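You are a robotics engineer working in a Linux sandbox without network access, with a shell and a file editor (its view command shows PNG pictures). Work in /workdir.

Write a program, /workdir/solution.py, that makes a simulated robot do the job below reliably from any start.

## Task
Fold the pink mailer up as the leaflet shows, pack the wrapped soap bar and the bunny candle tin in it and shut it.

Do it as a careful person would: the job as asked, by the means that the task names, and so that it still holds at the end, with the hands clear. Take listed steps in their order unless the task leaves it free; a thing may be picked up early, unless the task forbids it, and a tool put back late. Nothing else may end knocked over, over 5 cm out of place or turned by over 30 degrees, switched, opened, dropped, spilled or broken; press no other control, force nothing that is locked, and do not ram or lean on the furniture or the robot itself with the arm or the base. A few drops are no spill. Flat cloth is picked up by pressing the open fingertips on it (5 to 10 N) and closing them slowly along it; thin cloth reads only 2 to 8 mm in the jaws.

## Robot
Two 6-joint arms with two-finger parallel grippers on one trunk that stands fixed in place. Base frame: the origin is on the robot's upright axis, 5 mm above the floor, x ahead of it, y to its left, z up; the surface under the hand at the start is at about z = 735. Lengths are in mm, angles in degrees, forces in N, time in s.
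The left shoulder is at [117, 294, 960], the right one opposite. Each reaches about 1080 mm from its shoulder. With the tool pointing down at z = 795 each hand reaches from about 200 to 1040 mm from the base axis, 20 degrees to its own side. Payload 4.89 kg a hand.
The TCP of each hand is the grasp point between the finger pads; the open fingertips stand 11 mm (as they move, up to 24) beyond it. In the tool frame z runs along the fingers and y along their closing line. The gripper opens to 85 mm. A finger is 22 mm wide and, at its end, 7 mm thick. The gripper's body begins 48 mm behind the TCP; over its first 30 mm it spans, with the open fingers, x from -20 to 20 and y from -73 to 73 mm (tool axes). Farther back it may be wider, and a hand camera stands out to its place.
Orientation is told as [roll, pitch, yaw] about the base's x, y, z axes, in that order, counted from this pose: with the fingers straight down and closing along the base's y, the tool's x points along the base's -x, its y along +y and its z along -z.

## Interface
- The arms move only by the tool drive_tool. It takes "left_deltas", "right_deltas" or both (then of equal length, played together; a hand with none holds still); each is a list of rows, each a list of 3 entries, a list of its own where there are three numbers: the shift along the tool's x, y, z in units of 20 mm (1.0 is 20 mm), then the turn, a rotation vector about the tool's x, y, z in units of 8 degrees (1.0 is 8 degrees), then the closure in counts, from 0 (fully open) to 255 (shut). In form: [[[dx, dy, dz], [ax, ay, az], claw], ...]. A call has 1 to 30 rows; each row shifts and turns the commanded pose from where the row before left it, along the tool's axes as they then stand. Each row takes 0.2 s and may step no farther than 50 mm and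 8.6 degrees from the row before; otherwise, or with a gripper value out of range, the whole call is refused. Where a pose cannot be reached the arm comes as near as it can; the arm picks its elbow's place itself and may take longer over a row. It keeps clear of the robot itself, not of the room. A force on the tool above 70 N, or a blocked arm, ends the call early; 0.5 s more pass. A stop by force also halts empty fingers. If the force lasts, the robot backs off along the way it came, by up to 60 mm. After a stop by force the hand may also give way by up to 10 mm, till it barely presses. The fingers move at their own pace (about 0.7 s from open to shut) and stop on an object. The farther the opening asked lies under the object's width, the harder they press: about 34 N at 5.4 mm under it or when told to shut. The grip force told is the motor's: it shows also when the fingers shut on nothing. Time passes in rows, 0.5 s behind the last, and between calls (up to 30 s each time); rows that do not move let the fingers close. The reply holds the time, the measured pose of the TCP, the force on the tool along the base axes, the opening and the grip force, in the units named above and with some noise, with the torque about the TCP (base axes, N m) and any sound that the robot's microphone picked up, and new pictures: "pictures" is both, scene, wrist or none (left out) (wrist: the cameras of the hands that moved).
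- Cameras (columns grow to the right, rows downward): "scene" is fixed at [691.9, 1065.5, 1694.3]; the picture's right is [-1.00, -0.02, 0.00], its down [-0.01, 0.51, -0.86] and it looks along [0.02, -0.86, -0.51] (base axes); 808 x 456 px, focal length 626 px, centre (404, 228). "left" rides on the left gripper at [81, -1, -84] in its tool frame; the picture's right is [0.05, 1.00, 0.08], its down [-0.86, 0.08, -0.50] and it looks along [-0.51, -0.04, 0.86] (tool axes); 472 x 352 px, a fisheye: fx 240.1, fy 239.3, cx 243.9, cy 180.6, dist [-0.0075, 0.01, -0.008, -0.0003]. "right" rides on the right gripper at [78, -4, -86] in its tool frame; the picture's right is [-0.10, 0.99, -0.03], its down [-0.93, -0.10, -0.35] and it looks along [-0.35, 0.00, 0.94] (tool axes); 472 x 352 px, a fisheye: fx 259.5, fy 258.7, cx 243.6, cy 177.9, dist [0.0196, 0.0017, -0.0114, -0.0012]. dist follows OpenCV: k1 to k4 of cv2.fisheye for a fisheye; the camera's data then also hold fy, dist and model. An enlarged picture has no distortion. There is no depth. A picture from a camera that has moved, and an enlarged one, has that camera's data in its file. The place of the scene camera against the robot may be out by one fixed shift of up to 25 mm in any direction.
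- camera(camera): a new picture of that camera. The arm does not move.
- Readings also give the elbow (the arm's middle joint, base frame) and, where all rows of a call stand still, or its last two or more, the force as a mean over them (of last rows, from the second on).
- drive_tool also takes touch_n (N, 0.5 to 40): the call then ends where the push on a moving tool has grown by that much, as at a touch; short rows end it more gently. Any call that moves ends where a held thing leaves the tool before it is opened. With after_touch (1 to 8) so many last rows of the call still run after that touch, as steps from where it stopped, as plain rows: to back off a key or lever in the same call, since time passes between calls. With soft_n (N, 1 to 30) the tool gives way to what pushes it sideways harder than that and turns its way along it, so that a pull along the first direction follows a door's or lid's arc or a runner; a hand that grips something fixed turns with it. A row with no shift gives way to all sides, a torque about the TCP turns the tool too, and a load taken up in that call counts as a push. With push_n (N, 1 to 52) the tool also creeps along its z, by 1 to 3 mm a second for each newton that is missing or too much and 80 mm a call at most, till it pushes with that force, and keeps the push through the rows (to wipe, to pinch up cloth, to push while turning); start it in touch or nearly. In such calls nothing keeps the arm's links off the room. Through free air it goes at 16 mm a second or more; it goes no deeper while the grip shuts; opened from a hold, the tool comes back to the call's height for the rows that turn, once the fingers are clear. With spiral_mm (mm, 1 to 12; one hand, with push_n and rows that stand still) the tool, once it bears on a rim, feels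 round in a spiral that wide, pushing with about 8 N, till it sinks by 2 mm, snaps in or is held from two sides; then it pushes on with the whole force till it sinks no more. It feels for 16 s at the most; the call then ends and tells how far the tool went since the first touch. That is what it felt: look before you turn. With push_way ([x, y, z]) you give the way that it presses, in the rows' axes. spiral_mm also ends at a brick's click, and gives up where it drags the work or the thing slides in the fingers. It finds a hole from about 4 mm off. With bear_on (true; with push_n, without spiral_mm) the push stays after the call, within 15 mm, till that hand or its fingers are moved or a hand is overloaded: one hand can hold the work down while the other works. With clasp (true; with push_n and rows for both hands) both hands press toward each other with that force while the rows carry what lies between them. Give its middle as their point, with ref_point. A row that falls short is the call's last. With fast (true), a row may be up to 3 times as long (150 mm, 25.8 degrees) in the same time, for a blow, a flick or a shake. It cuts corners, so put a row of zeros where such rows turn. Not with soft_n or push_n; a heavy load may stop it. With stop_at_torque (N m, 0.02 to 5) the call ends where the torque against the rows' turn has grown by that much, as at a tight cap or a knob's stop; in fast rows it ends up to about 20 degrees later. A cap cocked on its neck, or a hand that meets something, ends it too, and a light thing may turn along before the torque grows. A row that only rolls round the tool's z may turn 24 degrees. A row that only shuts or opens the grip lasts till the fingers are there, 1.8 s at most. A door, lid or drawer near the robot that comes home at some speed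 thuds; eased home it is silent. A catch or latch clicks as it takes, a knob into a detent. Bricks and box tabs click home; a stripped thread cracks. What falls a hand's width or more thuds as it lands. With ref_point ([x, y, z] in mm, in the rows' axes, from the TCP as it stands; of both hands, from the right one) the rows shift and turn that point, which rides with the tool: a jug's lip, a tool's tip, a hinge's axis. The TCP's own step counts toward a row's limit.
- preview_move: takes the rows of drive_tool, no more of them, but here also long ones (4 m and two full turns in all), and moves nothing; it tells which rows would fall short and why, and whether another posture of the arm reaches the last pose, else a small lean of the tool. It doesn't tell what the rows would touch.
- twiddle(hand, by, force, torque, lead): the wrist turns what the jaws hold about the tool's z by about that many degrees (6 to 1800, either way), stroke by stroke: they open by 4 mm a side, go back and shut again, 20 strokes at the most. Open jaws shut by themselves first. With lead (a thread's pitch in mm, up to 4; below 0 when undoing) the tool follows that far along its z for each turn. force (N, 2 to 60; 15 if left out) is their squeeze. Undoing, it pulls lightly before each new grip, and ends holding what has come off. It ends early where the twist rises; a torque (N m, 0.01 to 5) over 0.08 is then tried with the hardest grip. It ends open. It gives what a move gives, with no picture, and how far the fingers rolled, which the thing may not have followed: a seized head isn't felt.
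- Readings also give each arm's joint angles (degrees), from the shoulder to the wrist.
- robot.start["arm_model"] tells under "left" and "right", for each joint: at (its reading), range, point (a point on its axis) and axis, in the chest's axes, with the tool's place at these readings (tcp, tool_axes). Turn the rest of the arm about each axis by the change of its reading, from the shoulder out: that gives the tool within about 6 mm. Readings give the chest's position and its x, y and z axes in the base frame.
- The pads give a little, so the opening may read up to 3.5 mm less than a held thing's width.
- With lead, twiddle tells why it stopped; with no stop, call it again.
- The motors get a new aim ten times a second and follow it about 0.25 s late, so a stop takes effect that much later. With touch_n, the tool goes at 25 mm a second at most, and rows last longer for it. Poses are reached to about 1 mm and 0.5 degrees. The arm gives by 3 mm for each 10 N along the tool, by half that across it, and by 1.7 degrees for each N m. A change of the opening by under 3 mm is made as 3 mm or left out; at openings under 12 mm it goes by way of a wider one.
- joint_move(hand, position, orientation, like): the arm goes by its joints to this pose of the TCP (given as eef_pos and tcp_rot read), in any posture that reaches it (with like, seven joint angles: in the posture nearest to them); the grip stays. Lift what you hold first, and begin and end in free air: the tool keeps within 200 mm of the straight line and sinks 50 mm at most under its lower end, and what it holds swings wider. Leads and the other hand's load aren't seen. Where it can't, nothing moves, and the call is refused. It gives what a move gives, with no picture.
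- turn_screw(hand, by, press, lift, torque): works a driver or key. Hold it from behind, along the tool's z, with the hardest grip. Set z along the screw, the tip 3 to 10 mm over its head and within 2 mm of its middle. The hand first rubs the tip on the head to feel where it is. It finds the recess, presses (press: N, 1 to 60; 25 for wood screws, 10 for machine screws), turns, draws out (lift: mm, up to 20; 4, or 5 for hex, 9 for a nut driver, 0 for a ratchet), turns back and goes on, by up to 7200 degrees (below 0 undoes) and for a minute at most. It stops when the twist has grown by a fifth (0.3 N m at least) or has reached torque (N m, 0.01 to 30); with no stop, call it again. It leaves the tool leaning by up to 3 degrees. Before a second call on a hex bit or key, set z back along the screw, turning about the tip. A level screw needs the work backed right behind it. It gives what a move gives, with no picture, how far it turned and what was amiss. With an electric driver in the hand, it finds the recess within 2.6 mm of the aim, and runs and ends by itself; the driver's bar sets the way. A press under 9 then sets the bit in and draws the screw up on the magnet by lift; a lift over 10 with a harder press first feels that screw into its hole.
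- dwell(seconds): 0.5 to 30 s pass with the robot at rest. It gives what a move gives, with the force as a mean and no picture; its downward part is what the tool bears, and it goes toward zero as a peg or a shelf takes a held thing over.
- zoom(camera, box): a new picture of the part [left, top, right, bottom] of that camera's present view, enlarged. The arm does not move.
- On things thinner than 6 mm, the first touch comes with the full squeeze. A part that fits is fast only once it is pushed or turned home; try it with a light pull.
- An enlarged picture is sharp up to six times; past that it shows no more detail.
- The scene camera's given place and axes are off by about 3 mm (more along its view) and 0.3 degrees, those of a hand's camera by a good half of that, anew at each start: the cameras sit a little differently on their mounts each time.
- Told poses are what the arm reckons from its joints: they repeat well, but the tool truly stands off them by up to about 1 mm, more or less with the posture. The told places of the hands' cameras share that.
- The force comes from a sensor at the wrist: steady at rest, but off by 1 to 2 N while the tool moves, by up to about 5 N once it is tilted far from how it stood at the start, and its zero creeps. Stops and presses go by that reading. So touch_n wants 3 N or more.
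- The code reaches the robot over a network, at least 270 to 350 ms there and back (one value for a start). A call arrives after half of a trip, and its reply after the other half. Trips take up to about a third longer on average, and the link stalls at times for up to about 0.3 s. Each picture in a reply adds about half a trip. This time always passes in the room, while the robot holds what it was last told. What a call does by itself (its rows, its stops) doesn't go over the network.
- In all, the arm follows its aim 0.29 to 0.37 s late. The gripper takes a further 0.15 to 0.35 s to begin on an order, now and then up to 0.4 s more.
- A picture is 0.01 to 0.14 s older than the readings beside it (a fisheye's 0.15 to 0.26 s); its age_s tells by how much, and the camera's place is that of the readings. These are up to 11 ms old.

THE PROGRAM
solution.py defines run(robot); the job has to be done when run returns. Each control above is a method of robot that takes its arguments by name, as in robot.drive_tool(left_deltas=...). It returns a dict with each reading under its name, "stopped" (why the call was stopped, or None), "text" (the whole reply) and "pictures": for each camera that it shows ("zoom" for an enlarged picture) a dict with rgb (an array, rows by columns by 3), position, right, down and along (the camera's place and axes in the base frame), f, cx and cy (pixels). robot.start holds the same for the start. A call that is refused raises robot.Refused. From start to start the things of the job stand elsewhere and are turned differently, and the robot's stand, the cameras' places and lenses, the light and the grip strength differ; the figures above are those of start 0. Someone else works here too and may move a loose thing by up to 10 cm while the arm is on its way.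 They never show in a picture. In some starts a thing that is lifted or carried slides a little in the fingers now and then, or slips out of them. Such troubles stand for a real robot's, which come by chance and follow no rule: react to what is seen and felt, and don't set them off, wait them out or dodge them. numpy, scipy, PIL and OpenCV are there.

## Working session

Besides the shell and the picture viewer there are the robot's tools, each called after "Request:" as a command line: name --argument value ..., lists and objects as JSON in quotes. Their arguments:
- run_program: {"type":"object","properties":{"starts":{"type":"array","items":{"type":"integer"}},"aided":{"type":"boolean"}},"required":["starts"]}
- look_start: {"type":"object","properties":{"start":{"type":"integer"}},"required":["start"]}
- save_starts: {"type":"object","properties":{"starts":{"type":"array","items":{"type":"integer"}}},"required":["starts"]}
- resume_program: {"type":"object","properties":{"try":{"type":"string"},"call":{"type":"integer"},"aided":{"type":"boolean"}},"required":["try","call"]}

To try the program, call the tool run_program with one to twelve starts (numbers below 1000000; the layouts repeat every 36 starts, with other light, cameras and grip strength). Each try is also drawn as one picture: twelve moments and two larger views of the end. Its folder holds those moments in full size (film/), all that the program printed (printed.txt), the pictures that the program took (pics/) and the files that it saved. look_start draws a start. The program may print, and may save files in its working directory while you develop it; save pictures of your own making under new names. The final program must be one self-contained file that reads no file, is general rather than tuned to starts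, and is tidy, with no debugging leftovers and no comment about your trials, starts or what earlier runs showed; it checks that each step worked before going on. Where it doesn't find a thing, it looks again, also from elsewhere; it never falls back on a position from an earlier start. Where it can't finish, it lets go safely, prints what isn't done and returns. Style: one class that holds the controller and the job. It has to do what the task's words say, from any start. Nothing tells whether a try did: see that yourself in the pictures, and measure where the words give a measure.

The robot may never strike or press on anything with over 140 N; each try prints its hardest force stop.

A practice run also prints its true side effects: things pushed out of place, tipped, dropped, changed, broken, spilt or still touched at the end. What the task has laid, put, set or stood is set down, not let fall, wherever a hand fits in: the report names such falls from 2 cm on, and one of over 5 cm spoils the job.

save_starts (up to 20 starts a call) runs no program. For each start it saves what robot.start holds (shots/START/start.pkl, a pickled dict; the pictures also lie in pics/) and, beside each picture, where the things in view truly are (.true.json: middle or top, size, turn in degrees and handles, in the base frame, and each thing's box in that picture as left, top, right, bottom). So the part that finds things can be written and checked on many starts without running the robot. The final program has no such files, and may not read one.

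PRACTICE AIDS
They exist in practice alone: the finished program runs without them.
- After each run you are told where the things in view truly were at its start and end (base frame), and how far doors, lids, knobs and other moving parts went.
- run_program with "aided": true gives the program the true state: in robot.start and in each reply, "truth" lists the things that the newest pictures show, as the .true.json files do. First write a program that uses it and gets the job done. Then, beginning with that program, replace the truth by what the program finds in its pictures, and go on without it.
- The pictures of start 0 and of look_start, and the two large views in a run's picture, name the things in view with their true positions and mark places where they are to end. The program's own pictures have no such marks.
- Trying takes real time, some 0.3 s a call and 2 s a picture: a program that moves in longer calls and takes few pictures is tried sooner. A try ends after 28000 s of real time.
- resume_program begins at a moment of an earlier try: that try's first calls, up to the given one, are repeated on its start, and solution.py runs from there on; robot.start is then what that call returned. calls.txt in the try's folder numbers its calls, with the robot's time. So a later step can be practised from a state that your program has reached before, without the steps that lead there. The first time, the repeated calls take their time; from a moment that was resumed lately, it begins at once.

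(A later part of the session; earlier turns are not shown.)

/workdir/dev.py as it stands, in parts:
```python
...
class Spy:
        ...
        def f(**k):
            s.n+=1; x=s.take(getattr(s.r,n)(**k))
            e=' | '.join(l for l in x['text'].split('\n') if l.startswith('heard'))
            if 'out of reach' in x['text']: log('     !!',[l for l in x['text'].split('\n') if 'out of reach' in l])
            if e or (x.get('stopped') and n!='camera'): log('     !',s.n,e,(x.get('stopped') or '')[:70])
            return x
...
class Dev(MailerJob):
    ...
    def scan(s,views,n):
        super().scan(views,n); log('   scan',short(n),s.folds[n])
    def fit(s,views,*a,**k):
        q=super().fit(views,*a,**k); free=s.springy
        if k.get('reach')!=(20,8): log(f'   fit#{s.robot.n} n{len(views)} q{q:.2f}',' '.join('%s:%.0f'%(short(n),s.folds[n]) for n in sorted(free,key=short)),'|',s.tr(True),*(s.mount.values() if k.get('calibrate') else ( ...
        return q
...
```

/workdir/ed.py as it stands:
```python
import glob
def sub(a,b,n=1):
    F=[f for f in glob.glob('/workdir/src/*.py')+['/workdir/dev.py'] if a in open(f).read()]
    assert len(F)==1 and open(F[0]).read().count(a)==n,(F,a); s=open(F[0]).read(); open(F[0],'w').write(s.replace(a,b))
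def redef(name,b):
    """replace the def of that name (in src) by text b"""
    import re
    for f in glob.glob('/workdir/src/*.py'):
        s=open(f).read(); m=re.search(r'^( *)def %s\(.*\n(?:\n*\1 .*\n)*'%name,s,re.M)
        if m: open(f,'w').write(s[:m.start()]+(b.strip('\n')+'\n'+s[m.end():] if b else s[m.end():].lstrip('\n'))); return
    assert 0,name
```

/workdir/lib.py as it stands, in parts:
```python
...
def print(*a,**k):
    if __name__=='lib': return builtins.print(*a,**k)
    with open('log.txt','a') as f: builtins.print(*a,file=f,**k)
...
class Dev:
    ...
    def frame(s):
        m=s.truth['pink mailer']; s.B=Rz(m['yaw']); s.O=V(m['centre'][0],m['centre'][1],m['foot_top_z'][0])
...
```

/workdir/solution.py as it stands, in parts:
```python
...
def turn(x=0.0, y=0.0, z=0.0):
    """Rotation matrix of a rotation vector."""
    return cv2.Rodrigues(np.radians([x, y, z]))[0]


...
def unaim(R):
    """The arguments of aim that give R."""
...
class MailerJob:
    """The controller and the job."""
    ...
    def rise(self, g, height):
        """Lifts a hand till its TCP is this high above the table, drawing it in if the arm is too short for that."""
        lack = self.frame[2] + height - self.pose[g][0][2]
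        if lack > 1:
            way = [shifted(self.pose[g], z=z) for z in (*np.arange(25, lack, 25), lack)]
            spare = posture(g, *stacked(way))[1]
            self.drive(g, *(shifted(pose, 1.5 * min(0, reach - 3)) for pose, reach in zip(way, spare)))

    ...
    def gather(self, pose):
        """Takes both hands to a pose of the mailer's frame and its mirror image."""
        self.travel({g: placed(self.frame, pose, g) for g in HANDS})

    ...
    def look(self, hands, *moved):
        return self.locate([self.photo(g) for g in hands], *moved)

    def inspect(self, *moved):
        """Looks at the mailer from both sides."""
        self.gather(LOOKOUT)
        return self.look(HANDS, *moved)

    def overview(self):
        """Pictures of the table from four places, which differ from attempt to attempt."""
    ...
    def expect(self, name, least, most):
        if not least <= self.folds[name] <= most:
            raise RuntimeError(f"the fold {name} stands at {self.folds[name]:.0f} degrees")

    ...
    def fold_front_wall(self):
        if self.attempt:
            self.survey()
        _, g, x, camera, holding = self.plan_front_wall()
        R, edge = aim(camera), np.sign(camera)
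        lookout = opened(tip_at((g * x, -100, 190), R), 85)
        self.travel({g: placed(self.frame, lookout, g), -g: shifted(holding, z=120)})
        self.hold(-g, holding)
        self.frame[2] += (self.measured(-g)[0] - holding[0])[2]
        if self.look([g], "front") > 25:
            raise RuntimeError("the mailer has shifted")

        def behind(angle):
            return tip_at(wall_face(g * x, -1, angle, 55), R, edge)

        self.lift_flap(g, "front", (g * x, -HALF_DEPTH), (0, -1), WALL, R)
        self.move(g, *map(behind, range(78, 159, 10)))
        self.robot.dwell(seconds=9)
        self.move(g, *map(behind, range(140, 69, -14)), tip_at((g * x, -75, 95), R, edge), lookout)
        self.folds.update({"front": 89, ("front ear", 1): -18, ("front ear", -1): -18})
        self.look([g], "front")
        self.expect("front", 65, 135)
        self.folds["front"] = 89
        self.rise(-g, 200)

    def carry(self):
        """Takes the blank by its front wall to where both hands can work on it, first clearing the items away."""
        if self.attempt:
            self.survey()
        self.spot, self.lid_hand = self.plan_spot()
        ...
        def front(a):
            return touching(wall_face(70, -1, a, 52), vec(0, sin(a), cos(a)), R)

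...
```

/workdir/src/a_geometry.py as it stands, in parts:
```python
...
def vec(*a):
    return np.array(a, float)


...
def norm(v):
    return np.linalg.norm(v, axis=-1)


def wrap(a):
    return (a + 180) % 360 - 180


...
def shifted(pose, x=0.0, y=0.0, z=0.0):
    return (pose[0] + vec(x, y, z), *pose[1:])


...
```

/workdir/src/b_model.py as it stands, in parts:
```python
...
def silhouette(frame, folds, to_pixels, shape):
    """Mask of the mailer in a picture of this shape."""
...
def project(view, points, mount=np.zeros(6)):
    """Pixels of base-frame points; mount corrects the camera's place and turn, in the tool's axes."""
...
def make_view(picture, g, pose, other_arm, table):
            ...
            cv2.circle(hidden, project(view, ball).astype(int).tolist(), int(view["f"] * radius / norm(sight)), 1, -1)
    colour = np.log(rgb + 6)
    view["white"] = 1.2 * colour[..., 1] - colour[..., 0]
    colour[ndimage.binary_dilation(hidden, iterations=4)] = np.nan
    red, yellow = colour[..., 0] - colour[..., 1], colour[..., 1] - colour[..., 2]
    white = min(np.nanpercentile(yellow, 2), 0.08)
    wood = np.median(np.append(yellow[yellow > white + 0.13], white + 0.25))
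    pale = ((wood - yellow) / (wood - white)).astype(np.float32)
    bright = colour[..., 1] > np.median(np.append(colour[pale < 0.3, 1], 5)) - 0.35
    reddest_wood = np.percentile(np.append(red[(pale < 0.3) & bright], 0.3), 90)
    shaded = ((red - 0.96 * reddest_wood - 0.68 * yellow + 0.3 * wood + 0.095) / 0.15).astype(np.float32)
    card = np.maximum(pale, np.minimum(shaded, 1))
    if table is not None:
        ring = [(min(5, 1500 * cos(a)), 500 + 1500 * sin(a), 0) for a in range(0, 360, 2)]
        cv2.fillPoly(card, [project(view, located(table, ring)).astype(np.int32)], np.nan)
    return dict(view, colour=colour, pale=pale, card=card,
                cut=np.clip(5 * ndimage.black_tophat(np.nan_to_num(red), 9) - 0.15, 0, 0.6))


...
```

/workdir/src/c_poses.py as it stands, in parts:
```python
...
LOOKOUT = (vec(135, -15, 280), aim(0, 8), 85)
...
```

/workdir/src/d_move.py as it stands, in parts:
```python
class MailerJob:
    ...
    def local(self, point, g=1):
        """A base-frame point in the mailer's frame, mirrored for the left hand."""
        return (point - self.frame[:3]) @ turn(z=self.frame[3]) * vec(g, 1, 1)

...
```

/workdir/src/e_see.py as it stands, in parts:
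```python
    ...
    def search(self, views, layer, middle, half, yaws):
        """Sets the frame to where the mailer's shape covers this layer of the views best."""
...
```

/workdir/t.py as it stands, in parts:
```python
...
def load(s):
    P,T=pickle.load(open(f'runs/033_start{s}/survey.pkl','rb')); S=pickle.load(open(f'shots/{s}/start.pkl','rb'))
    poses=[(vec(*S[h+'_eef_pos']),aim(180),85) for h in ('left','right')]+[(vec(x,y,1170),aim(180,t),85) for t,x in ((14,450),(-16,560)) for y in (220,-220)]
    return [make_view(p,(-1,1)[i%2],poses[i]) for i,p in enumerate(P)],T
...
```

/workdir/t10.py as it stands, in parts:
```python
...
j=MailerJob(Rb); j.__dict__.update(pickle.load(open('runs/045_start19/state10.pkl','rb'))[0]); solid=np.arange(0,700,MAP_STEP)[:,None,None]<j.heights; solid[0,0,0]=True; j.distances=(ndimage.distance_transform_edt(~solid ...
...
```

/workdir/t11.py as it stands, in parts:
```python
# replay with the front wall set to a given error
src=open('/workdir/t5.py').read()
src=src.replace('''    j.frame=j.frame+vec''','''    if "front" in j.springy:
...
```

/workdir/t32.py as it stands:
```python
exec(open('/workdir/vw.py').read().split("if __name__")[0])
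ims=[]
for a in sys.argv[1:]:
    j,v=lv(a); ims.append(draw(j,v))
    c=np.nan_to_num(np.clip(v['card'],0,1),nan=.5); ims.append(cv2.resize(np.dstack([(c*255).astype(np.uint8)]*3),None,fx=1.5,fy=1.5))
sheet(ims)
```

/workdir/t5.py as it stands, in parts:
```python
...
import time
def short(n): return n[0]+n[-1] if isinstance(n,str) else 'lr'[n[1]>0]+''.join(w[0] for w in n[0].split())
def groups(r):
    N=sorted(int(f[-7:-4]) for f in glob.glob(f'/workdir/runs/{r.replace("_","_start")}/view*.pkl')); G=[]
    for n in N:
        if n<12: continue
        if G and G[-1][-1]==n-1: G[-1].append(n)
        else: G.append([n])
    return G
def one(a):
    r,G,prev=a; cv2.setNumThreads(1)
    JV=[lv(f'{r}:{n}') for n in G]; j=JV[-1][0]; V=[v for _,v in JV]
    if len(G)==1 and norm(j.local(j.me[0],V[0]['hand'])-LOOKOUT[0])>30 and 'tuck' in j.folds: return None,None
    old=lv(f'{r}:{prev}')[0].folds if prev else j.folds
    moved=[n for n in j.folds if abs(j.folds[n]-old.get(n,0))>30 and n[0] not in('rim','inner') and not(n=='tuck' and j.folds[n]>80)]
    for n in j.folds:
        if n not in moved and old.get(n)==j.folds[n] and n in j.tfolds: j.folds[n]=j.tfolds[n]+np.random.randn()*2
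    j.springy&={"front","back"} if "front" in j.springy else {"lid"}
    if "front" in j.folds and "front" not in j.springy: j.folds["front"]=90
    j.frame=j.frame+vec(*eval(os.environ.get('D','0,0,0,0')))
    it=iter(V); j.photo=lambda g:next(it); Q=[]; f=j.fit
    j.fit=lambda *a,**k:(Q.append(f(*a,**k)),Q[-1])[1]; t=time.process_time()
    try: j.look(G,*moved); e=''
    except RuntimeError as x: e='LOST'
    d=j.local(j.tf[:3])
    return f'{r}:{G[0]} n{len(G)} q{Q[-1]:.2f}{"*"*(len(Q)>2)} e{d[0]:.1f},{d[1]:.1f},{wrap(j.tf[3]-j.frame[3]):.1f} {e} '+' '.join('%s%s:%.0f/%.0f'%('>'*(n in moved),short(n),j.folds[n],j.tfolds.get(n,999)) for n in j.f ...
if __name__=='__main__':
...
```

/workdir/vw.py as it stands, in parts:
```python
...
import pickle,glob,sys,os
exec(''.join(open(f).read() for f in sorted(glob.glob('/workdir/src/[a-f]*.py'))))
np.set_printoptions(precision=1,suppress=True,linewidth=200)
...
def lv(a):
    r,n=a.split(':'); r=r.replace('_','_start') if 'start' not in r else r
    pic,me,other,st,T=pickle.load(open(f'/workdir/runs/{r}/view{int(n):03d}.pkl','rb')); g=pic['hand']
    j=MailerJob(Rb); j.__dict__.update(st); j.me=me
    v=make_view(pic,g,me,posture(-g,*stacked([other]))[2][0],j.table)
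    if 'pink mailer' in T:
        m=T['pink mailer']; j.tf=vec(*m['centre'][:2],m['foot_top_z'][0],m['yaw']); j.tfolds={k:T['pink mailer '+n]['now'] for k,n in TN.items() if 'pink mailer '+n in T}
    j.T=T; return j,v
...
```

```bash
cd /workdir && export OMP_NUM_THREADS=1 OPENBLAS_NUM_THREADS=1 && cat > t33.py <<'EOF'
# gather labelled pixels near the mailer's true outline
exec(open('/workdir/vw.py').read().split("if __name__")[0])
from multiprocessing import Pool
def runs():
    best={}
    for d in sorted(glob.glob('/workdir/runs/0[4-7]*_start*')):
        n=len(glob.glob(d+'/view*.pkl')); s=d.split('start')[1]
        if n>=15 and n>=0.8*best.get(s,(0,))[0]: best[s]=(n,os.path.basename(d))
    return [v[1] for v in best.values()]
def one(a):
    cv2.setNumThreads(1)
    try: j,v=lv(a)
    except Exception as e: return None
    if not hasattr(j,'tf') or 'front' not in j.folds or j.table is None or len(j.table)!=4: return None
    folds={**j.folds,**{k:x for k,x in j.tfolds.items() if abs(x-j.folds.get(k,0))<25 or k=='front'}}
    if norm(j.tf[:2]-j.frame[:2])>15: return None
    m=silhouette(vec(*j.tf[:2],j.frame[2],j.tf[3]),folds,lambda q:project(v,q,j.mount[v['hand']]),v['pale'].shape)
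    din,dout=ndimage.distance_transform_edt(m),ndimage.distance_transform_edt(1-m)
    c=v['colour']; red,yellow=c[...,0]-c[...,1],c[...,1]-c[...,2]; pale=v['pale']
    white=min(np.nanpercentile(yellow,2),0.08); wood=np.median(np.append(yellow[yellow>white+0.13],white+0.25))
    L=np.median(np.append(c[pale<0.3,1],5)); bright=c[...,1]>L-0.35
    rw=np.percentile(np.append(red[(pale<0.3)&bright],0.3),90); rm=np.median(np.append(red[(pale<0.3)&bright],0.3)); yw=np.percentile(np.append(yellow[(pale<0.3)&bright],0.3),90)
    ok=np.isfinite(v['card'])&((din>3)&(din<14)|(dout>3)&(dout<14))&(np.random.rand(*m.shape)<.12)
    n=ok.sum()
    return a,np.c_[m[ok],red[ok],yellow[ok],c[ok,1]-L,pale[ok],v['card'][ok],np.tile([rw,wood,white,rm,yw],(n,1))].astype(np.float32)
if __name__=='__main__':
    A=[f'{r}:{f[-7:-4]}' for r in runs() for f in sorted(glob.glob(f'/workdir/runs/{r}/view*.pkl'))]
    print(len(runs()),len(A))
    with Pool(2) as P: D=[x for x in P.imap(one,A,8) if x]
    pickle.dump(D,open('pix.pkl','wb')); print(len(D),sum(len(d) for _,d in D))
EOF
time python3 t33.py
```

```text
78 4271
3677 5572465
real	1m47.385s
user	2m33.958s
sys	0m21.937s
```

```bash
cd /workdir && export OMP_NUM_THREADS=2 && cat > t34.py <<'EOF'
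import pickle,numpy as np
from scipy.optimize import minimize
np.set_printoptions(precision=2,suppress=True,linewidth=200)
D=[d for d in pickle.load(open('pix.pkl','rb')) if len(d[1])>200]
X=np.concatenate([d[::3] for _,d in D]).astype(float); vid=np.concatenate([[i]*len(d[::3]) for i,(_,d) in enumerate(D)])
m,red,yel,L,pale,card,rw,wood,white,rm,yw=X.T; cnt=np.bincount(vid); names=[a for a,_ in D]
I=[names.index(n) for n in ('075_start1135:025','075_start1128:296')]
def report(tag,c):
    bad=(c>.5)!=(m>.5); pv=np.bincount(vid,bad)/cnt
    print(tag,'miss %.2f%% false %.2f%%'%(100*bad[m>.5].mean(),100*bad[m<.5].mean()),'mse %.4f'%((np.clip(c,0,1)-m)**2).mean(),'tail',100*np.percentile(pv,[90,99,99.9]),100*pv[I])
report('now',card)
sel=pale<.5
def fit(tag,F):
    F=np.c_[tuple(F)+(np.ones(len(m)),)]; A=F[sel]; y=m[sel]; mu,sd=A.mean(0),A.std(0); mu[-1]=0; sd[-1]=1; A=(A-mu)/sd
    def f(w):
        p=1/(1+np.exp(-np.clip(4*(A@w-.5),-30,30))); r=p-y; return (r**2).mean()+1e-5*w@w,A.T@(8*r*p*(1-p))/len(y)+2e-5*w
    w=minimize(f,np.linalg.lstsq(A,y,rcond=None)[0],jac=True,method='L-BFGS-B').x/sd; w[-1]-=w@mu
    report(tag,np.maximum(pale,F@w)); print('   ',w)
fit('same',[red,yel,rw,wood])
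fit('+L',[red,yel,rw,wood,L])
fit('+L+white',[red,yel,rw,wood,L,white])
dark=np.clip(-L,0,1); deep=np.maximum(-L-1,0)
fit('+dark',[red,yel,rw,wood,dark,deep])
fit('+dark*wood',[red,yel,rw,wood,dark,deep,dark*(wood-white)])
fit('+dark*wood+rw',[red,yel,rw,wood,dark,deep,dark*wood,dark*rw,white,dark*white])
EOF
time python3 t34.py
```

```text
now miss 0.39% false 2.29% mse 0.0200 tail [ 4.09 16.62 32.8 ] [ 8.43 15.45]
same miss 0.44% false 2.18% mse 0.0191 tail [ 4.   16.77 32.8 ] [6.63 8.43]
    [ 13.37  -7.07 -12.65   4.76  -0.21]
+L miss 0.44% false 2.19% mse 0.0191 tail [ 4.   16.77 32.8 ] [6.83 9.27]
    [ 12.82  -6.92 -12.17   4.7   -0.14  -0.26]
+L+white miss 0.43% false 2.19% mse 0.0191 tail [ 4.03 16.77 33.96] [ 7.03 10.67]
    [ 12.5   -6.99 -11.54   4.48  -0.12   2.1   -0.14]
+dark miss 0.43% false 2.17% mse 0.0191 tail [ 3.99 16.77 32.8 ] [4.02 8.71]
    [ 12.7   -6.92 -12.     4.76   0.3   -3.2   -0.37]
+dark*wood miss 0.43% false 2.17% mse 0.0191 tail [ 3.99 16.77 32.8 ] [4.02 8.43]
    [ 12.85  -6.99 -12.17   4.7    0.21  -3.21   0.25  -0.33]
+dark*wood+rw miss 0.43% false 2.17% mse 0.0190 tail [ 3.96 16.77 33.96] [3.82 8.15]
    [ 12.98  -7.31 -12.29   2.98  -0.89  -2.63   3.17   0.34   3.19  -2.2    0.43]
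real	0m7.797s
user	0m12.403s
sys	0m0.583s
```

```bash
cd /workdir && rm -rf src_v3 && cp -r src src_v3 && python3 - <<'EOF'
from ed import *
redef('locate','''    def refit(self, views, moved, reach):
        """Agreement, frame and folds that result from seeking the mailer up to reach mm from where it was."""
        before, folds = self.frame, dict(self.folds)
        if reach > 40:
            for half, swing in ((reach, 60), (40, 30)):
                self.search(views[-1:], "card", self.frame, half, self.frame[3] + np.arange(-swing, swing + 1, 5))
        self.fit(views, np.minimum((20, 8), reach))
        for name in dict.fromkeys([*sorted(self.springy), *moved]):
            self.scan(views, name)
        agreement = self.fit(views, np.minimum((12, 5, 2.5 if self.mount[1].any() else 5), reach))
        found = agreement, self.frame, self.folds
        self.frame, self.folds = before, folds
        return found

    def locate(self, views, *moved):
        """Finds the mailer again and measures the folds named in moved; returns how far it has shifted."""
        before = self.frame
        for reaches in ((5, 20), (200,)):
            agreement, frame, folds = max((self.refit(views, moved, reach) for reach in reaches),
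                                          key=lambda found: found[0])
            if agreement > 0.6:
                self.frame, self.folds = frame, folds
                return norm(frame[:2] - before[:2]) + 2 * abs(wrap(frame[3] - before[3]))
        raise RuntimeError("the mailer is not where it was")
''')
EOF
rm -rf src_b && cp -r src src_b && python3 - <<'EOF'
import sys; sys.path.insert(0,'/workdir')
from ed import *
sub('''    bright = colour[..., 1] > np.median(np.append(colour[pale < 0.3, 1], 5)) - 0.35
    reddest_wood = np.percentile(np.append(red[(pale < 0.3) & bright], 0.3), 90)
    shaded = ((red - 0.96 * reddest_wood - 0.68 * yellow + 0.3 * wood + 0.095) / 0.15).astype(np.float32)
    card = np.maximum(pale, np.minimum(shaded, 1))
''','''    dark = np.median(np.append(colour[pale < 0.3, 1], 5)) - colour[..., 1]
    reddest_wood = np.percentile(np.append(red[(pale < 0.3) & (dark < 0.35)], 0.3), 90)
    pink = red - 0.95 * reddest_wood - 0.545 * yellow + 0.375 * wood - 0.25 * np.maximum(dark - 1, 0) + 0.012
    card = np.maximum(pale, np.minimum(pink / 0.12, 1).astype(np.float32))
''')
EOF
rm -rf src_c && cp -r src src_c
sed -i "s#glob.glob('/workdir/src/\[a-f\]\*.py')#glob.glob('/workdir/'+os.environ.get('SRC','src')+'/[a-f]*.py')#" vw.py
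cat > t35.py <<'EOF'
# replay locate() on all stored views: SRC=dir python3 t35.py out.pkl
exec(open('/workdir/t33.py').read().split("def one")[0])
exec('def short'+open('/workdir/t5.py').read().split('def short')[1].split('def one')[0].replace('r.replace("_","_start")','r'))
def one(a):
  try:
    r,G,prev=a; cv2.setNumThreads(1); rs=np.random.RandomState(G[0])
    JV=[lv(f'{r}:{n}') for n in G]; j=JV[-1][0]; V=[v for _,v in JV]
    if 'front' not in j.folds or len(j.table)!=4: return None
    at=norm(j.local(j.me[0],V[-1]['hand'])-LOOKOUT[0])<30
    if not at and (j.springy or len(G)>1 or norm(j.local(j.me[0])[:2]-(0,-80))>90): return None
    old=lv(f'{r}:{prev}')[0].folds if prev else j.folds
    moved=[n for n in j.folds if abs(j.folds[n]-old.get(n,0))>30 and n[0] not in('rim','inner') and not(n=='tuck' and j.folds[n]>80)]
    for n in j.folds:
        if n not in moved and old.get(n)==j.folds[n] and n in j.tfolds: j.folds[n]=j.tfolds[n]+rs.randn()*2
    j.springy&={"front","back"} if "front" in j.springy else {"lid"}
    if "front" not in j.springy: j.folds["front"]=90
    j.frame=j.frame+vec(*eval(os.environ.get('D','0,0,0,0'))); d0=j.local(j.tf[:3])
    Q=[]; f=j.fit; j.fit=lambda *a,**k:(Q.append(f(*a,**k)),Q[-1])[1]
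    try: j.locate(V,*moved); lost=0
    except RuntimeError as x: lost=1
    d=j.local(j.tf[:3])
    return f'{r}:{G[0]}',len(G),max(Q[1::2]),lost,norm(d[:2]),abs(wrap(j.tf[3]-j.frame[3])),norm(d0[:2]),{short(n):j.folds[n]-j.tfolds[n] for n in [*moved,*j.springy] if n in j.tfolds},Q[1::2]
  except Exception as e: return None
if __name__=='__main__':
    A=[]
    for r in runs():
        G=groups(r); A+=[(r,g,G[i-1][0] if i else 0) for i,g in enumerate(G)]
    with Pool(2) as P: pickle.dump([x for x in P.imap(one,A[::int(os.environ.get('EVERY',1))],4) if x],open(sys.argv[1],'wb'))
EOF
export OMP_NUM_THREADS=1 OPENBLAS_NUM_THREADS=1; for v in v3 b c; do SRC=src_$v python3 t35.py rep_$v.pkl; done; echo done
```

```text
Still running in the background as job /tmp/bash_jobs.1000/db213699858b (pid 17234).
```

```bash
cd /workdir && cat > t36.py <<'EOF'
import pickle,sys,numpy as np
np.set_printoptions(precision=2,suppress=True)
for v in sys.argv[1:]:
    R=pickle.load(open(f'rep_{v}.pkl','rb')); ok=[r for r in R if not r[3]]
    e=np.array([r[4] for r in ok]); y=np.array([r[5] for r in ok]); q=np.array([r[2] for r in ok]); f=np.abs([x for r in ok for x in r[7].values()])
    print(v,len(R),'lost',len(R)-len(ok),'err',np.percentile(e,[50,90,99]),'>4:',(e>4).sum(),'>8:',(e>8).sum(),'yaw>2:',(y>2).sum(),'q',np.percentile(q,[1,10,50]),'fold',np.percentile(f,[50,90,99]),'>10:',(f>10).sum())
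    if v==sys.argv[-1]:
        for r in R:
            if r[3] or r[4]>5 or r[5]>2.5 or any(abs(x)>12 for x in r[7].values()): print('  ',r[0].replace('start',''),r[1],'LOST'*r[3],np.array(r[4:7]).round(1),{k:int(x) for k,x in r[7].items() if abs(x)>12},np.array(r[8]))
EOF
for i in $(seq 56); do [ -f /tmp/bash_jobs.1000/db213699858b/rc ] && break; sleep 10; done; ls -la rep_*
```

```text
-rw-r--r-- 1 agent agent 269923 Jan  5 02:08 rep_v3.pkl
```

```bash
cd /workdir && for i in $(seq 56); do [ -f /tmp/bash_jobs.1000/db213699858b/rc ] && break; sleep 10; done; ls rep_*; python3 t36.py v3 b | head -30
```

```text
rep_b.pkl
rep_v3.pkl
v3 1840 lost 2 err [1.34 3.03 5.71] >4: 81 >8: 4 yaw>2: 0 q [0.73 0.85 0.94] fold [ 1.5   4.24 40.79] >10: 140
b 1840 lost 2 err [1.34 3.03 5.44] >4: 79 >8: 1 yaw>2: 0 q [0.74 0.85 0.94] fold [ 1.5   4.26 40.8 ] >10: 145
   040_0:66 1  [0.8 0.  4.2] {'tk': -40} [0.98 0.98]
   044_1:44 1  [1.5 0.5 1.8] {'ft': -45} [0.77 0.77]
   044_1:66 1  [0.4 0.3 0.7] {'tk': -39} [0.96 0.96]
   042_10:99 1  [1.  0.5 2.1] {'tk': -41} [0.97 0.97]
   044_2:63 1  [0.3 0.8 0.6] {'tk': -39} [0.94 0.94]
   044_3:74 1  [0.7 0.7 1.2] {'tk': -42} [0.98 0.98]
   040_4:63 1  [1.9 0.5 1.8] {'tk': -37} [1.   0.99]
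   040_4:146 2 LOST [1.9 0.9 1.9] {'bk': 13} [0.58 0.58 0.03]
   040_4:152 1  [2.6 0.2 1.2] {'tk': 34, 'ro': 12} [0.73 0.7 ]
   044_7:65 1  [1.4 0.4 0.4] {'tk': -39} [0.95 0.95]
   042_8:95 1  [0.9 0.2 2.8] {'tk': -37} [0.96 0.95]
   042_8:321 1  [1.3 0.3 1.6] {'tk': -83, 'ld': 50} [0.78 0.78]
   044_11:27 1  [5.4 0.2 3.3] {} [0.95 0.96]
   044_11:43 1  [6.4 0.1 4.8] {} [0.96 0.96]
   044_11:64 1  [1.4 0.1 1.5] {'tk': -43} [0.93 0.94]
   045_5:23 1  [4.7 0.3 4.6] {'ft': 28} [0.92 0.93]
   045_5:41 1  [5.3 0.3 3.1] {} [0.99 0.99]
   045_5:62 1  [0.3 0.  2.5] {'tk': -38} [0.97 0.97]
   044_6:64 1  [0.4 0.4 0.9] {'tk': -39} [0.94 0.94]
   044_9:74 1  [0.7 0.4 1. ] {'tk': -38} [0.98 0.98]
   045_12:23 1  [1.4 0.3 0.9] {'ft': -18} [0.93 0.93]
   045_12:53 1  [5.1 0.7 2.9] {} [0.98 0.98]
   045_12:74 1  [1.5 0.2 1.1] {'tk': -39} [0.96 0.96]
   046_13:22 1  [1.6 0.1 1.5] {'ft': -14} [0.92 0.94]
   046_13:25 1  [5.3 0.3 0.8] {} [0.94 0.94]
   046_13:41 1  [6.5 0.2 3.6] {} [0.97 0.98]
   046_13:62 1  [1.2 0.3 1.2] {'tk': -35} [0.93 0.93]
   047_14:84 1  [0.5 0.7 0.6] {'tk': -42} [0.88 0.89]Exception ignored on flushing sys.stdout:
BrokenPipeError: [Errno 32] Broken pipe
```

```bash
cd /workdir && sed -i "s/    R=pickle.load(open(f'rep_{v}.pkl','rb')); /    R=pickle.load(open(f'rep_{v}.pkl','rb')); [r[7].pop('tk',0) for r in R]; R=[r for r in R if r[0]>'050']; /; s/r\[4\]>5 or/r[4]>6 or/" t36.py; for i in $(seq 57); do [ -f /tmp/bash_jobs.1000/db213699858b/rc ] && break; sleep 10; done; ls rep_*
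```

```text
rep_b.pkl
rep_c.pkl
rep_v3.pkl
```

```bash
cd /workdir && python3 t36.py v3 b c | head -40; python3 - <<'EOF'
import pickle,numpy as np
for v in 'v3','b','c':
    print(v,[(r[0][9:],round(r[4],1),{k:int(x) for k,x in r[7].items() if k=='ft'},np.round(r[8],2).tolist()) for r in pickle.load(open(f'/workdir/rep_{v}.pkl','rb')) if r[0] in('075_start1128:296','075_start1128:255','075_start1135:25','075_start1135:50')])
EOF
```

```text
v3 985 lost 1 err [1.32 3.05 6.06] >4: 50 >8: 4 yaw>2: 0 q [0.7  0.84 0.94] fold [ 1.44  3.81 20.85] >10: 41
b 985 lost 1 err [1.32 3.03 5.78] >4: 47 >8: 1 yaw>2: 0 q [0.71 0.84 0.94] fold [ 1.45  3.82 21.95] >10: 44
c 985 lost 1 err [1.33 3.03 5.57] >4: 45 >8: 1 yaw>2: 0 q [0.75 0.86 0.94] fold [ 1.42  3.81 17.29] >10: 40
   053_216:26 1  [3.1 0.3 5.7] {'ft': 31} [0.99 0.98]
   053_224:23 1  [1.8 0.1 4.3] {'ft': 36} [1. 1.]
   053_233:23 1  [3.8 0.7 3.8] {'ft': 13} [1. 1.]
   053_235:24 1  [4.1 0.1 5.3] {'ft': 16} [0.99 0.99]
   053_235:53 1  [6.1 0.1 2.5] {} [0.95 0.95]
   054_245:23 1  [1.4 0.1 1.8] {'ft': 34} [0.97 0.98]
   053_247:24 1  [1.  0.2 2.4] {'ft': 22} [1. 1.]
   054_252:25 1  [2.4 0.6 4. ] {'ft': 17} [0.99 0.99]
   054_253:89 1  [1.3 0.2 0.8] {'ft': -44} [0.65 0.67]
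   054_253:102 2  [0.5 0.1 3.9] {'rfe': -119} [0.86 0.86]
   054_253:149 1  [0.7 0.2 0.7] {'ft': -75} [0.6 0.6]
   054_262:71 1  [6.1 0.1 3.2] {} [0.96 0.96]
   054_281:23 1  [3.2 0.5 1.1] {'ft': 26} [1. 1.]
   054_284:23 1  [2.9 0.5 0.7] {'ft': -13} [0.95 0.99]
   057_297:293 2  [1.9 0.2 0.8] {'ld': -12} [0.96 0.96]
   057_299:23 1  [3.  0.4 2. ] {'ft': 43} [0.99 0.99]
   057_300:36 1  [6.7 0.  9.1] {} [0.94 0.94]
   057_300:52 1  [6.9 0.1 4.9] {} [0.98 0.98]
   057_300:253 1  [0.1 0.3 3.7] {'lo': 12} [0.8  0.83]
   057_301:23 1  [1.2 0.4 2.7] {'ft': 17} [0.99 0.99]
   057_302:24 1  [3.3 0.  2.5] {'ft': -13} [0.99 0.99]
   059_304:43 1  [6.1 0.3 4.2] {} [0.99 0.99]
   059_306:26 1  [1.2 0.3 3.8] {'ft': 16} [0.99 0.99]
   059_306:291 2  [3.1 0.3 0.9] {'ld': -12} [0.83 0.8 ]
   059_308:24 1  [2.7 0.  2.1] {'ft': 29} [1.   0.99]
   059_309:25 1  [3.8 0.4 4.5] {'ft': 37} [1. 1.]
   059_310:24 1  [2.6 0.3 4. ] {'ft': 30} [0.98 0.97]
   059_312:25 1  [2.9 0.  5.6] {'ft': 29} [0.99 0.99]
   059_313:24 1  [4.4 0.2 7.3] {'ft': 13} [0.95 0.95]
   059_314:24 1  [4.5 0.4 5. ] {'ft': 12} [0.99 0.99]
   059_314:37 1  [6.7 0.3 5.2] {} [0.96 0.96]
   059_314:54 1  [6.5 0.1 3.6] {} [0.98 0.98]
   061_1018:87 1 LOST [1.6 0.2 1.6] {} [0.55 0.55 0.55]
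   061_1035:27 1  [8.  0.1 4.5] {} [0.9 0.9]
   061_1038:27 1  [3.1 0.1 6.6] {'ft': 36} [1. 1.]
   069_1123:24 1  [5.7 0.7 5.1] {'ft': -14} [0.98 0.98]
   075_1135:50 1  [1.4 0.4 0.5] {'ft': 16} [0.93 0.94]
v3 [('1128:255', np.float64(0.1), {}, [0.73]), ('1128:296', np.float64(26.5), {}, [0.64]), ('1135:25', np.float64(1.5), {'ft': -39}, [0.7]), ('1135:50', np.float64(1.1), {'ft': -40}, [0.71])]
b [('1128:255', np.float64(0.2), {}, [0.76, 0.73]), ('1128:296', np.float64(1.5), {}, [0.75, 0.64]), ('1135:25', np.float64(1.6), {'ft': -39}, [0.71, 0.7]), ('1135:50', np.float64(1.1), {'ft': -40}, [0.71, 0.71])]
c [('1128:255', np.float64(0.1), {}, [0.82, 0.82]), ('1128:296', np.float64(1.5), {}, [0.85, 0.83]), ('1135:25', np.float64(1.2), {'ft': 2}, [1.0, 1.0]), ('1135:50', np.float64(1.4), {'ft': 16}, [0.93, 0.94])]
```

```bash
cd /workdir && python3 t32.py 061_1018:87 054_253:149 && python3 -c "
import cv2; cv2.imwrite('v/a.png',cv2.resize(cv2.imread('v/a.png'),None,fx=.7,fy=.7,interpolation=cv2.INTER_AREA))"; grep -E "fit#(8[0-9]|9[0-9]) |FAIL" runs/061_start1018/log.txt | tr -s ' '| cut -c1-120;  grep -E "fit#(89|102|149) |FAIL" runs/054_start253/log.txt | tr -s ' '| cut -c1-120
```

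```text
FAIL 0 RuntimeError('the soap and the tin were not both found')
FAIL 0 RuntimeError('the soap and the tin were not both found')
FAIL 0 RuntimeError('the soap and the tin were not both found')
 fit#88 n6 q0.82 ft:91 | P@[ 0.7 -0.9 1.6] y0.1 t0 fw=90 lfe=-25 rfe=-25 [-0.1 0.4 2.1 0.2 0. -0.2] [-0.1 0.3 0.1 0. -0.
 fit#94 n1 q0.96 ft:92 | P@[0.8 0.1 1.6] y-0.0 t0 fw=90 lfe=-25 rfe=-25
 fit#89 n1 q0.87 bk:92 ft:91 | P@[0.8 0.8 2.4] y0.1 t0 bw=91 fw=88 lbe=-24 lfe=-26 rfe=-26 tf=36
FAIL 6 RuntimeError("the fold ('front ear', 1) stands at -30 degrees")
 fit#149 n1 q0.61 bk:86 ft:19 | P@[ 0.4 -0.6 2.4] y0.2 t0 bw=85 fw=85 lbe=91 lfe=88 rbe=91 rfe=93
FAIL 10 RuntimeError('the soap was not found')
FAIL 10 RuntimeError('the soap was not found')
FAIL 10 RuntimeError('the soap was not found')
```

View /workdir/v/a.png

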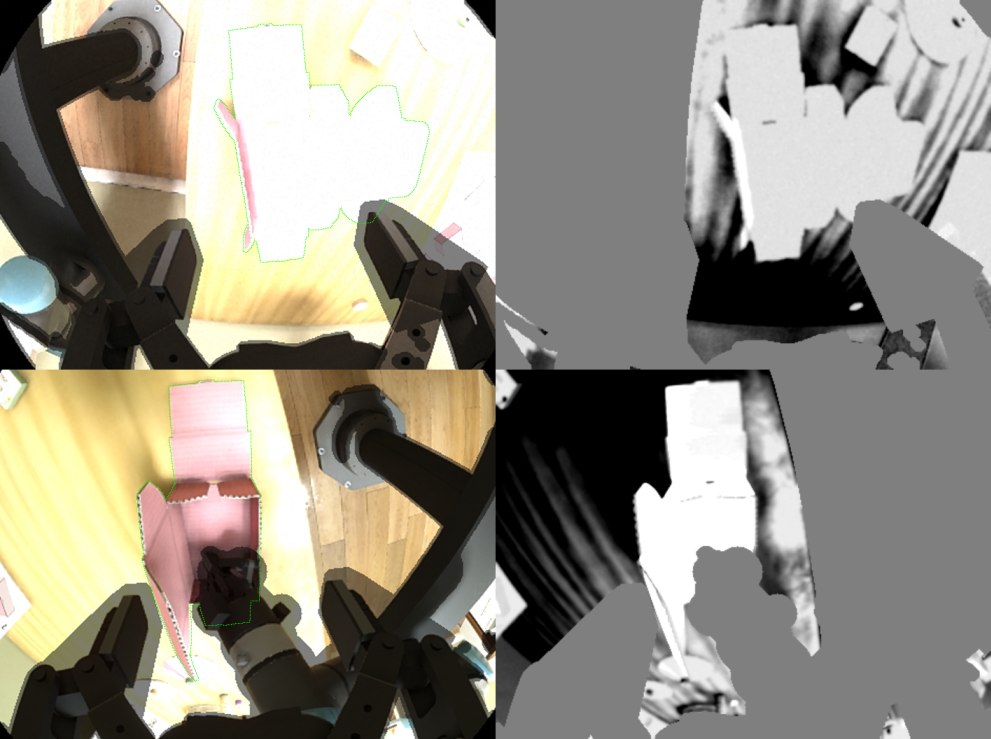

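```bash
cd /workdir && python3 - <<'EOF'
from ed import *
sub('dict.fromkeys([*sorted(self.springy), *moved])','dict.fromkeys([*self.springy - {"front"}, *moved])')
sub('''        """Looks at the mailer from both sides."""
        self.gather(LOOKOUT)
''','''        """Looks at the mailer from both sides; on later attempts the cameras swing round toward its front."""
        p, R, opening = LOOKOUT
        self.gather((p, R @ turn(z=30 * (self.attempt // 2)), opening))
''')
sub('''        self.expect("front", 65, 135)
        self.folds["front"] = 89
        self.rise(-g, 200)
''','''        self.rise(-g, 200)
        if self.folds["front"] < 65:
            self.locate(self.overview(), "front")
        self.expect("front", 65, 135)
        self.folds["front"] = 89
''')
EOF
sed -i "s/if k.get('reach')!=(20,8): log/if not a or len(a[0])>2: log/" dev.py
cat > x2.py <<'EOF'

def inspect2(s,*m):
    a=s.attempt; s.attempt=4
    try: return MailerJob.inspect(s,*m)
    finally: s.attempt=a
def look2(s,h,*m):
    r=MailerJob.look(s,h,*m)
    if m==('front',) and s.folds['front']>60: s.folds['front']=51
    return r
Dev.inspect=inspect2; Dev.look=look2
EOF
python3 -c "
exec(open('/workdir/vw.py').read().split('if __name__')[0]); print(unaim(LOOKOUT[1]@turn(z=60)))"; RETRY=3 ./mk && cat x2.py >> solution.py
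```

```text
[-60.   8.  -0.]
```

Request:
run_program --starts '[1128,1135,253]' --aided true

```text
start 1128: the program ran to its end; ended at 868 s after 315 calls; force stops 0; side effects: none; picture: runs/076_start1128/film.png
truly, at the start (base frame, mm): pink mailer middle [721.0, -72.0, 750.0], turned -155.0 degrees; wrapped soap bar middle [572.0, 195.0, 758.0], turned 110.0 degrees; pink mailer inside top [722.0, -75.0, 751.0], turned -155.0 degrees; bunny candle tin middle [955.0, -301.0, 757.0], turned 164.0 degrees; pink mailer right lid wing middle [693.0, -265.0, 750.0], turned to 0.0 degrees (shut 90.0, open 0.0); pink mailer right back ear middle [652.0, -192.0, 750.0], turned to 0.0 degrees (shut 90.0, open 0.0); pink mailer right front ear middle [584.0, -44.0, 750.0], turned to -0.0 degrees (shut 90.0, open 0.0); pink mailer lid middle [789.0, -221.0, 750.0], turned to -0.0 degrees (shut 90.0, open 0.0); pink mailer front wall middle [686.0, 4.0, 750.0], turned to 0.0 degrees (shut 90.0, open 0.0); pink mailer tuck flap middle [821.0, -292.0, 750.0], turned to -0.0 degrees (shut 90.0, open 0.0); pink mailer right wall top middle [575.0, -138.0, 750.0], turned to -0.0 degrees (shut 90.0, open 0.0); pink mailer right inner wall middle [544.0, -152.0, 750.0], turned to -0.0 degrees (shut 90.0, open 0.0); pink mailer right outer wall middle [607.0, -123.0, 750.0], turned to -0.0 degrees (shut 90.0, open 0.0); pink mailer back wall middle [755.0, -147.0, 750.0], turned to -0.0 degrees (shut 90.0, open 0.0); pink mailer left front ear middle [789.0, 49.0, 750.0], turned to -0.0 degrees (shut 90.0, open 0.0); pink mailer left lid wing middle [884.0, -177.0, 750.0], turned to 0.0 degrees (shut 90.0, open 0.0)
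truly, at the end (base frame, mm): pink mailer left wall top middle [490.0, 86.0, 813.0], turned to 93.7 degrees (shut 90.0, open 0.0); pink mailer right wall top middle [498.0, -94.0, 813.0], turned to 92.6 degrees (shut 90.0, open 0.0); pink mailer left lid wing middle [492.0, 77.0, 788.0], turned to 92.4 degrees (shut 90.0, open 0.0); pink mailer right lid wing middle [499.0, -85.0, 788.0], turned to 92.6 degrees (shut 90.0, open 0.0); pink mailer left outer wall middle [490.0, 89.0, 782.0], turned to 89.6 degrees (shut 90.0, open 0.0); pink mailer right outer wall middle [498.0, -98.0, 782.0], turned to 89.6 degrees (shut 90.0, open 0.0); pink mailer left inner wall middle [490.0, 82.0, 782.0], turned to 85.7 degrees (shut 90.0, open 0.0); pink mailer right inner wall middle [498.0, -91.0, 782.0], turned to 86.8 degrees (shut 90.0, open 0.0); pink mailer lid middle [494.0, -4.0, 811.0], turned to 91.4 degrees (shut 90.0, open 0.0); pink mailer front wall middle [442.0, -7.0, 781.0], turned to 89.2 degrees (shut 90.0, open 0.0); pink mailer tuck flap middle [445.0, -7.0, 780.0], turned to 88.2 degrees (shut 90.0, open 0.0); pink mailer back wall middle [545.0, -2.0, 782.0], turned to 91.2 degrees (shut 90.0, open 0.0); striped carousel roof middle [678.0, 416.0, 771.0], turned -64.0 degrees; flowered carousel column middle [566.0, 502.0, 801.0], turned -112.0 degrees
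truly, parts that move: pink mailer right lid wing turns from 90 (shut) to 0 (open) degrees: 0 at the start, -0.1 to 162.7 on the way, 92.6 at the end; pink mailer right back ear turns from 90 (shut) to 0 (open) degrees: 0 at the start, -32.9 to 157.8 on the way, 89.4 at the end; pink mailer right front ear turns from 90 (shut) to 0 (open) degrees: -0 at the start, -37.5 to 158.4 on the way, 89.4 at the end; pink mailer lid turns from 90 (shut) to 0 (open) degrees: -0 at the start, -2.6 to 91.5 on the way, 91.4 at the end; pink mailer front wall turns from 90 (shut) to 0 (open) degrees: 0 at the start, 0 to 151.1 on the way, 89.2 at the end; pink mailer tuck flap turns from 90 (shut) to 0 (open) degrees: -0 at the start, -0 to 116.3 on the way, 88.2 at the end; pink mailer right wall top turns from 90 (shut) to 0 (open) degrees: -0 at the start, -0.8 to 94.9 on the way, 92.6 at the end; pink mailer right inner wall turns from 90 (shut) to 0 (open) degrees: -0 at the start, -0 to 130.9 on the way, 86.8 at the end
The mailer is packed and shut.

start 1135: the program ran to its end; ended at 641 s after 245 calls; force stops 0; side effects: gift mailer is still touched; gift mailer right inner is still touched; picture: runs/076_start1135/film.png
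truly, at the start (base frame, mm): pink mailer middle [640.0, -447.0, 749.0], turned 58.0 degrees; wrapped soap bar middle [705.0, -681.0, 759.0], turned 6.0 degrees; pink mailer inside top [636.0, -445.0, 750.0], turned 58.0 degrees; bunny candle tin middle [691.0, -198.0, 756.0], turned 23.0 degrees; pink mailer left back ear middle [511.0, -500.0, 749.0], turned to 0.0 degrees (shut 90.0, open 0.0); pink mailer left wall top middle [555.0, -583.0, 749.0], turned to -0.0 degrees (shut 90.0, open 0.0); pink mailer left outer wall middle [573.0, -553.0, 749.0], turned to -0.0 degrees (shut 90.0, open 0.0); pink mailer left inner wall middle [537.0, -612.0, 749.0], turned to -0.0 degrees (shut 90.0, open 0.0); pink mailer left lid wing middle [445.0, -449.0, 749.0], turned to 0.0 degrees (shut 90.0, open 0.0); pink mailer back wall middle [569.0, -403.0, 749.0], turned to -0.0 degrees (shut 90.0, open 0.0); pink mailer left front ear middle [649.0, -586.0, 749.0], turned to -0.0 degrees (shut 90.0, open 0.0); pink mailer lid middle [500.0, -360.0, 749.0], turned to -0.0 degrees (shut 90.0, open 0.0); pink mailer front wall middle [710.0, -491.0, 749.0], turned to 0.0 degrees (shut 90.0, open 0.0); pink mailer tuck flap middle [434.0, -319.0, 749.0], turned to -0.0 degrees (shut 90.0, open 0.0); pink mailer right back ear middle [630.0, -309.0, 749.0], turned to 0.0 degrees (shut 90.0, open 0.0); pink mailer right lid wing middle [556.0, -271.0, 749.0], turned to 0.0 degrees (shut 90.0, open 0.0)
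truly, at the end (base frame, mm): pink mailer middle [557.0, -207.0, 749.0], turned -106.0 degrees; wrapped soap bar middle [705.0, -681.0, 759.0], turned 6.0 degrees; pink mailer inside top [561.0, -208.0, 750.0], turned -106.0 degrees; bunny candle tin middle [788.0, -53.0, 756.0], turned 37.0 degrees; pink mailer right inner wall middle [505.0, -392.0, 760.0], turned to 12.8 degrees (shut 90.0, open 0.0); pink mailer left back ear middle [610.0, -127.0, 779.0], turned to 87.2 degrees (shut 90.0, open 0.0); pink mailer back wall middle [607.0, -221.0, 781.0], turned to 89.3 degrees (shut 90.0, open 0.0); pink mailer left front ear middle [555.0, -113.0, 778.0], turned to 89.1 degrees (shut 90.0, open 0.0); pink mailer front wall middle [509.0, -193.0, 780.0], turned to 91.7 degrees (shut 90.0, open 0.0); pink mailer right wall top middle [514.0, -361.0, 749.0], turned to 6.2 degrees (shut 90.0, open 0.0); pink mailer left outer wall middle [591.0, -87.0, 749.0], turned to 0.1 degrees (shut 90.0, open 0.0); pink mailer lid middle [608.0, -221.0, 862.0], turned to -0.0 degrees (shut 90.0, open 0.0); pink mailer right outer wall middle [523.0, -327.0, 749.0], turned to -0.0 degrees (shut 90.0, open 0.0); pink mailer left lid wing middle [637.0, -120.0, 862.0], turned to 0.1 degrees (shut 90.0, open 0.0); pink mailer left wall top middle [601.0, -53.0, 749.0], turned to -0.7 degrees (shut 90.0, open 0.0); pink mailer right back ear middle [561.0, -302.0, 779.0], turned to 88.4 degrees (shut 90.0, open 0.0)
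truly, parts that move: pink mailer left back ear turns from 90 (shut) to 0 (open) degrees: 0 at the start, -47.9 to 154.3 on the way, 87.2 at the end; pink mailer left wall top turns from 90 (shut) to 0 (open) degrees: -0 at the start, -0.7 to -0 on the way, -0.7 at the end; pink mailer left outer wall turns from 90 (shut) to 0 (open) degrees: -0 at the start, -0 to 0.4 on the way, 0.1 at the end; pink mailer left inner wall turns from 90 (shut) to 0 (open) degrees: -0 at the start, -0 to 0.8 on the way, 0.7 at the end; pink mailer left lid wing turns from 90 (shut) to 0 (open) degrees: 0 at the start, 0 to 0.2 on the way, 0.1 at the end; pink mailer back wall turns from 90 (shut) to 0 (open) degrees: -0 at the start, -0.1 to 153.1 on the way, 89.3 at the end; pink mailer left front ear turns from 90 (shut) to 0 (open) degrees: -0 at the start, -50.8 to 161 on the way, 89.1 at the end; pink mailer lid turns from 90 (shut) to 0 (open) degrees: -0 at the start, -10.9 to 10.9 on the way, -0 at the end
Could not roll the right side wall in: the finger did not get under the flap.
Could not roll the right side wall in: the finger did not get under the flap.
Could not roll the right side wall in: the finger did not get under the flap.

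start 253: the program ran to its end; ended at 868 s after 316 calls; force stops 0; side effects: none; picture: runs/076_start253/film.png
truly, at the start (base frame, mm): pink mailer middle [829.0, 301.0, 743.0], turned 153.0 degrees; wrapped soap bar middle [982.0, -15.0, 751.0], turned 142.0 degrees; pink mailer inside top [827.0, 297.0, 744.0], turned 153.0 degrees; bunny candle tin middle [762.0, 530.0, 750.0], turned -171.0 degrees; striped carousel roof middle [591.0, 614.0, 765.0], turned -115.0 degrees; pink mailer right inner wall middle [656.0, 389.0, 743.0], turned to -0.0 degrees (shut 90.0, open 0.0); pink mailer right wall top middle [686.0, 373.0, 743.0], turned to -0.0 degrees (shut 90.0, open 0.0); flowered carousel column middle [460.0, 779.0, 792.0], turned -110.0 degrees; pink mailer right outer wall middle [718.0, 358.0, 743.0], turned to -0.0 degrees (shut 90.0, open 0.0); pink mailer right front ear middle [766.0, 425.0, 743.0], turned to -0.0 degrees (shut 90.0, open 0.0); pink mailer right back ear middle [692.0, 279.0, 743.0], turned to 0.0 degrees (shut 90.0, open 0.0); carousel ceiling plate middle [685.0, 783.0, 752.0], turned -32.0 degrees; pink mailer right lid wing middle [661.0, 202.0, 743.0], turned to 0.0 degrees (shut 90.0, open 0.0)
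truly, at the end (base frame, mm): pink mailer middle [614.0, 184.0, 743.0], turned -71.0 degrees; pink mailer right wall top middle [642.0, 99.0, 806.0], turned to 91.6 degrees (shut 90.0, open 0.0); pink mailer left wall top middle [585.0, 270.0, 805.0], turned to 93.5 degrees (shut 90.0, open 0.0); pink mailer right lid wing middle [641.0, 108.0, 780.0], turned to 92.8 degrees (shut 90.0, open 0.0); pink mailer left lid wing middle [589.0, 262.0, 780.0], turned to 92.3 degrees (shut 90.0, open 0.0); pink mailer right outer wall middle [643.0, 96.0, 774.0], turned to 89.6 degrees (shut 90.0, open 0.0); pink mailer left outer wall middle [584.0, 273.0, 774.0], turned to 89.6 degrees (shut 90.0, open 0.0); pink mailer right inner wall middle [641.0, 102.0, 775.0], turned to 87.8 degrees (shut 90.0, open 0.0); pink mailer left inner wall middle [586.0, 266.0, 775.0], turned to 85.8 degrees (shut 90.0, open 0.0); pink mailer lid middle [614.0, 184.0, 803.0], turned to 91.4 degrees (shut 90.0, open 0.0); pink mailer front wall middle [564.0, 168.0, 774.0], turned to 89.2 degrees (shut 90.0, open 0.0); pink mailer tuck flap middle [567.0, 169.0, 773.0], turned to 88.1 degrees (shut 90.0, open 0.0); pink mailer back wall middle [662.0, 200.0, 774.0], turned to 91.2 degrees (shut 90.0, open 0.0); striped carousel roof middle [591.0, 614.0, 765.0], turned -115.0 degrees
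truly, parts that move: pink mailer right inner wall turns from 90 (shut) to 0 (open) degrees: -0 at the start, -0 to 131.9 on the way, 87.8 at the end; pink mailer right wall top turns from 90 (shut) to 0 (open) degrees: -0 at the start, -0.7 to 94.1 on the way, 91.6 at the end; pink mailer right outer wall turns from 90 (shut) to 0 (open) degrees: -0 at the start, -0 to 90.5 on the way, 89.6 at the end; pink mailer right front ear turns from 90 (shut) to 0 (open) degrees: -0 at the start, -50.4 to 170.4 on the way, 89.6 at the end; pink mailer right back ear turns from 90 (shut) to 0 (open) degrees: 0 at the start, -46.1 to 158.7 on the way, 89.5 at the end; pink mailer right lid wing turns from 90 (shut) to 0 (open) degrees: 0 at the start, 0 to 162.9 on the way, 92.8 at the end; pink mailer back wall turns from 90 (shut) to 0 (open) degrees: -0 at the start, -0 to 152.6 on the way, 91.2 at the end; pink mailer lid turns from 90 (shut) to 0 (open) degrees: -0 at the start, -10.2 to 91.5 on the way, 91.4 at the end
The mailer is packed and shut.
```

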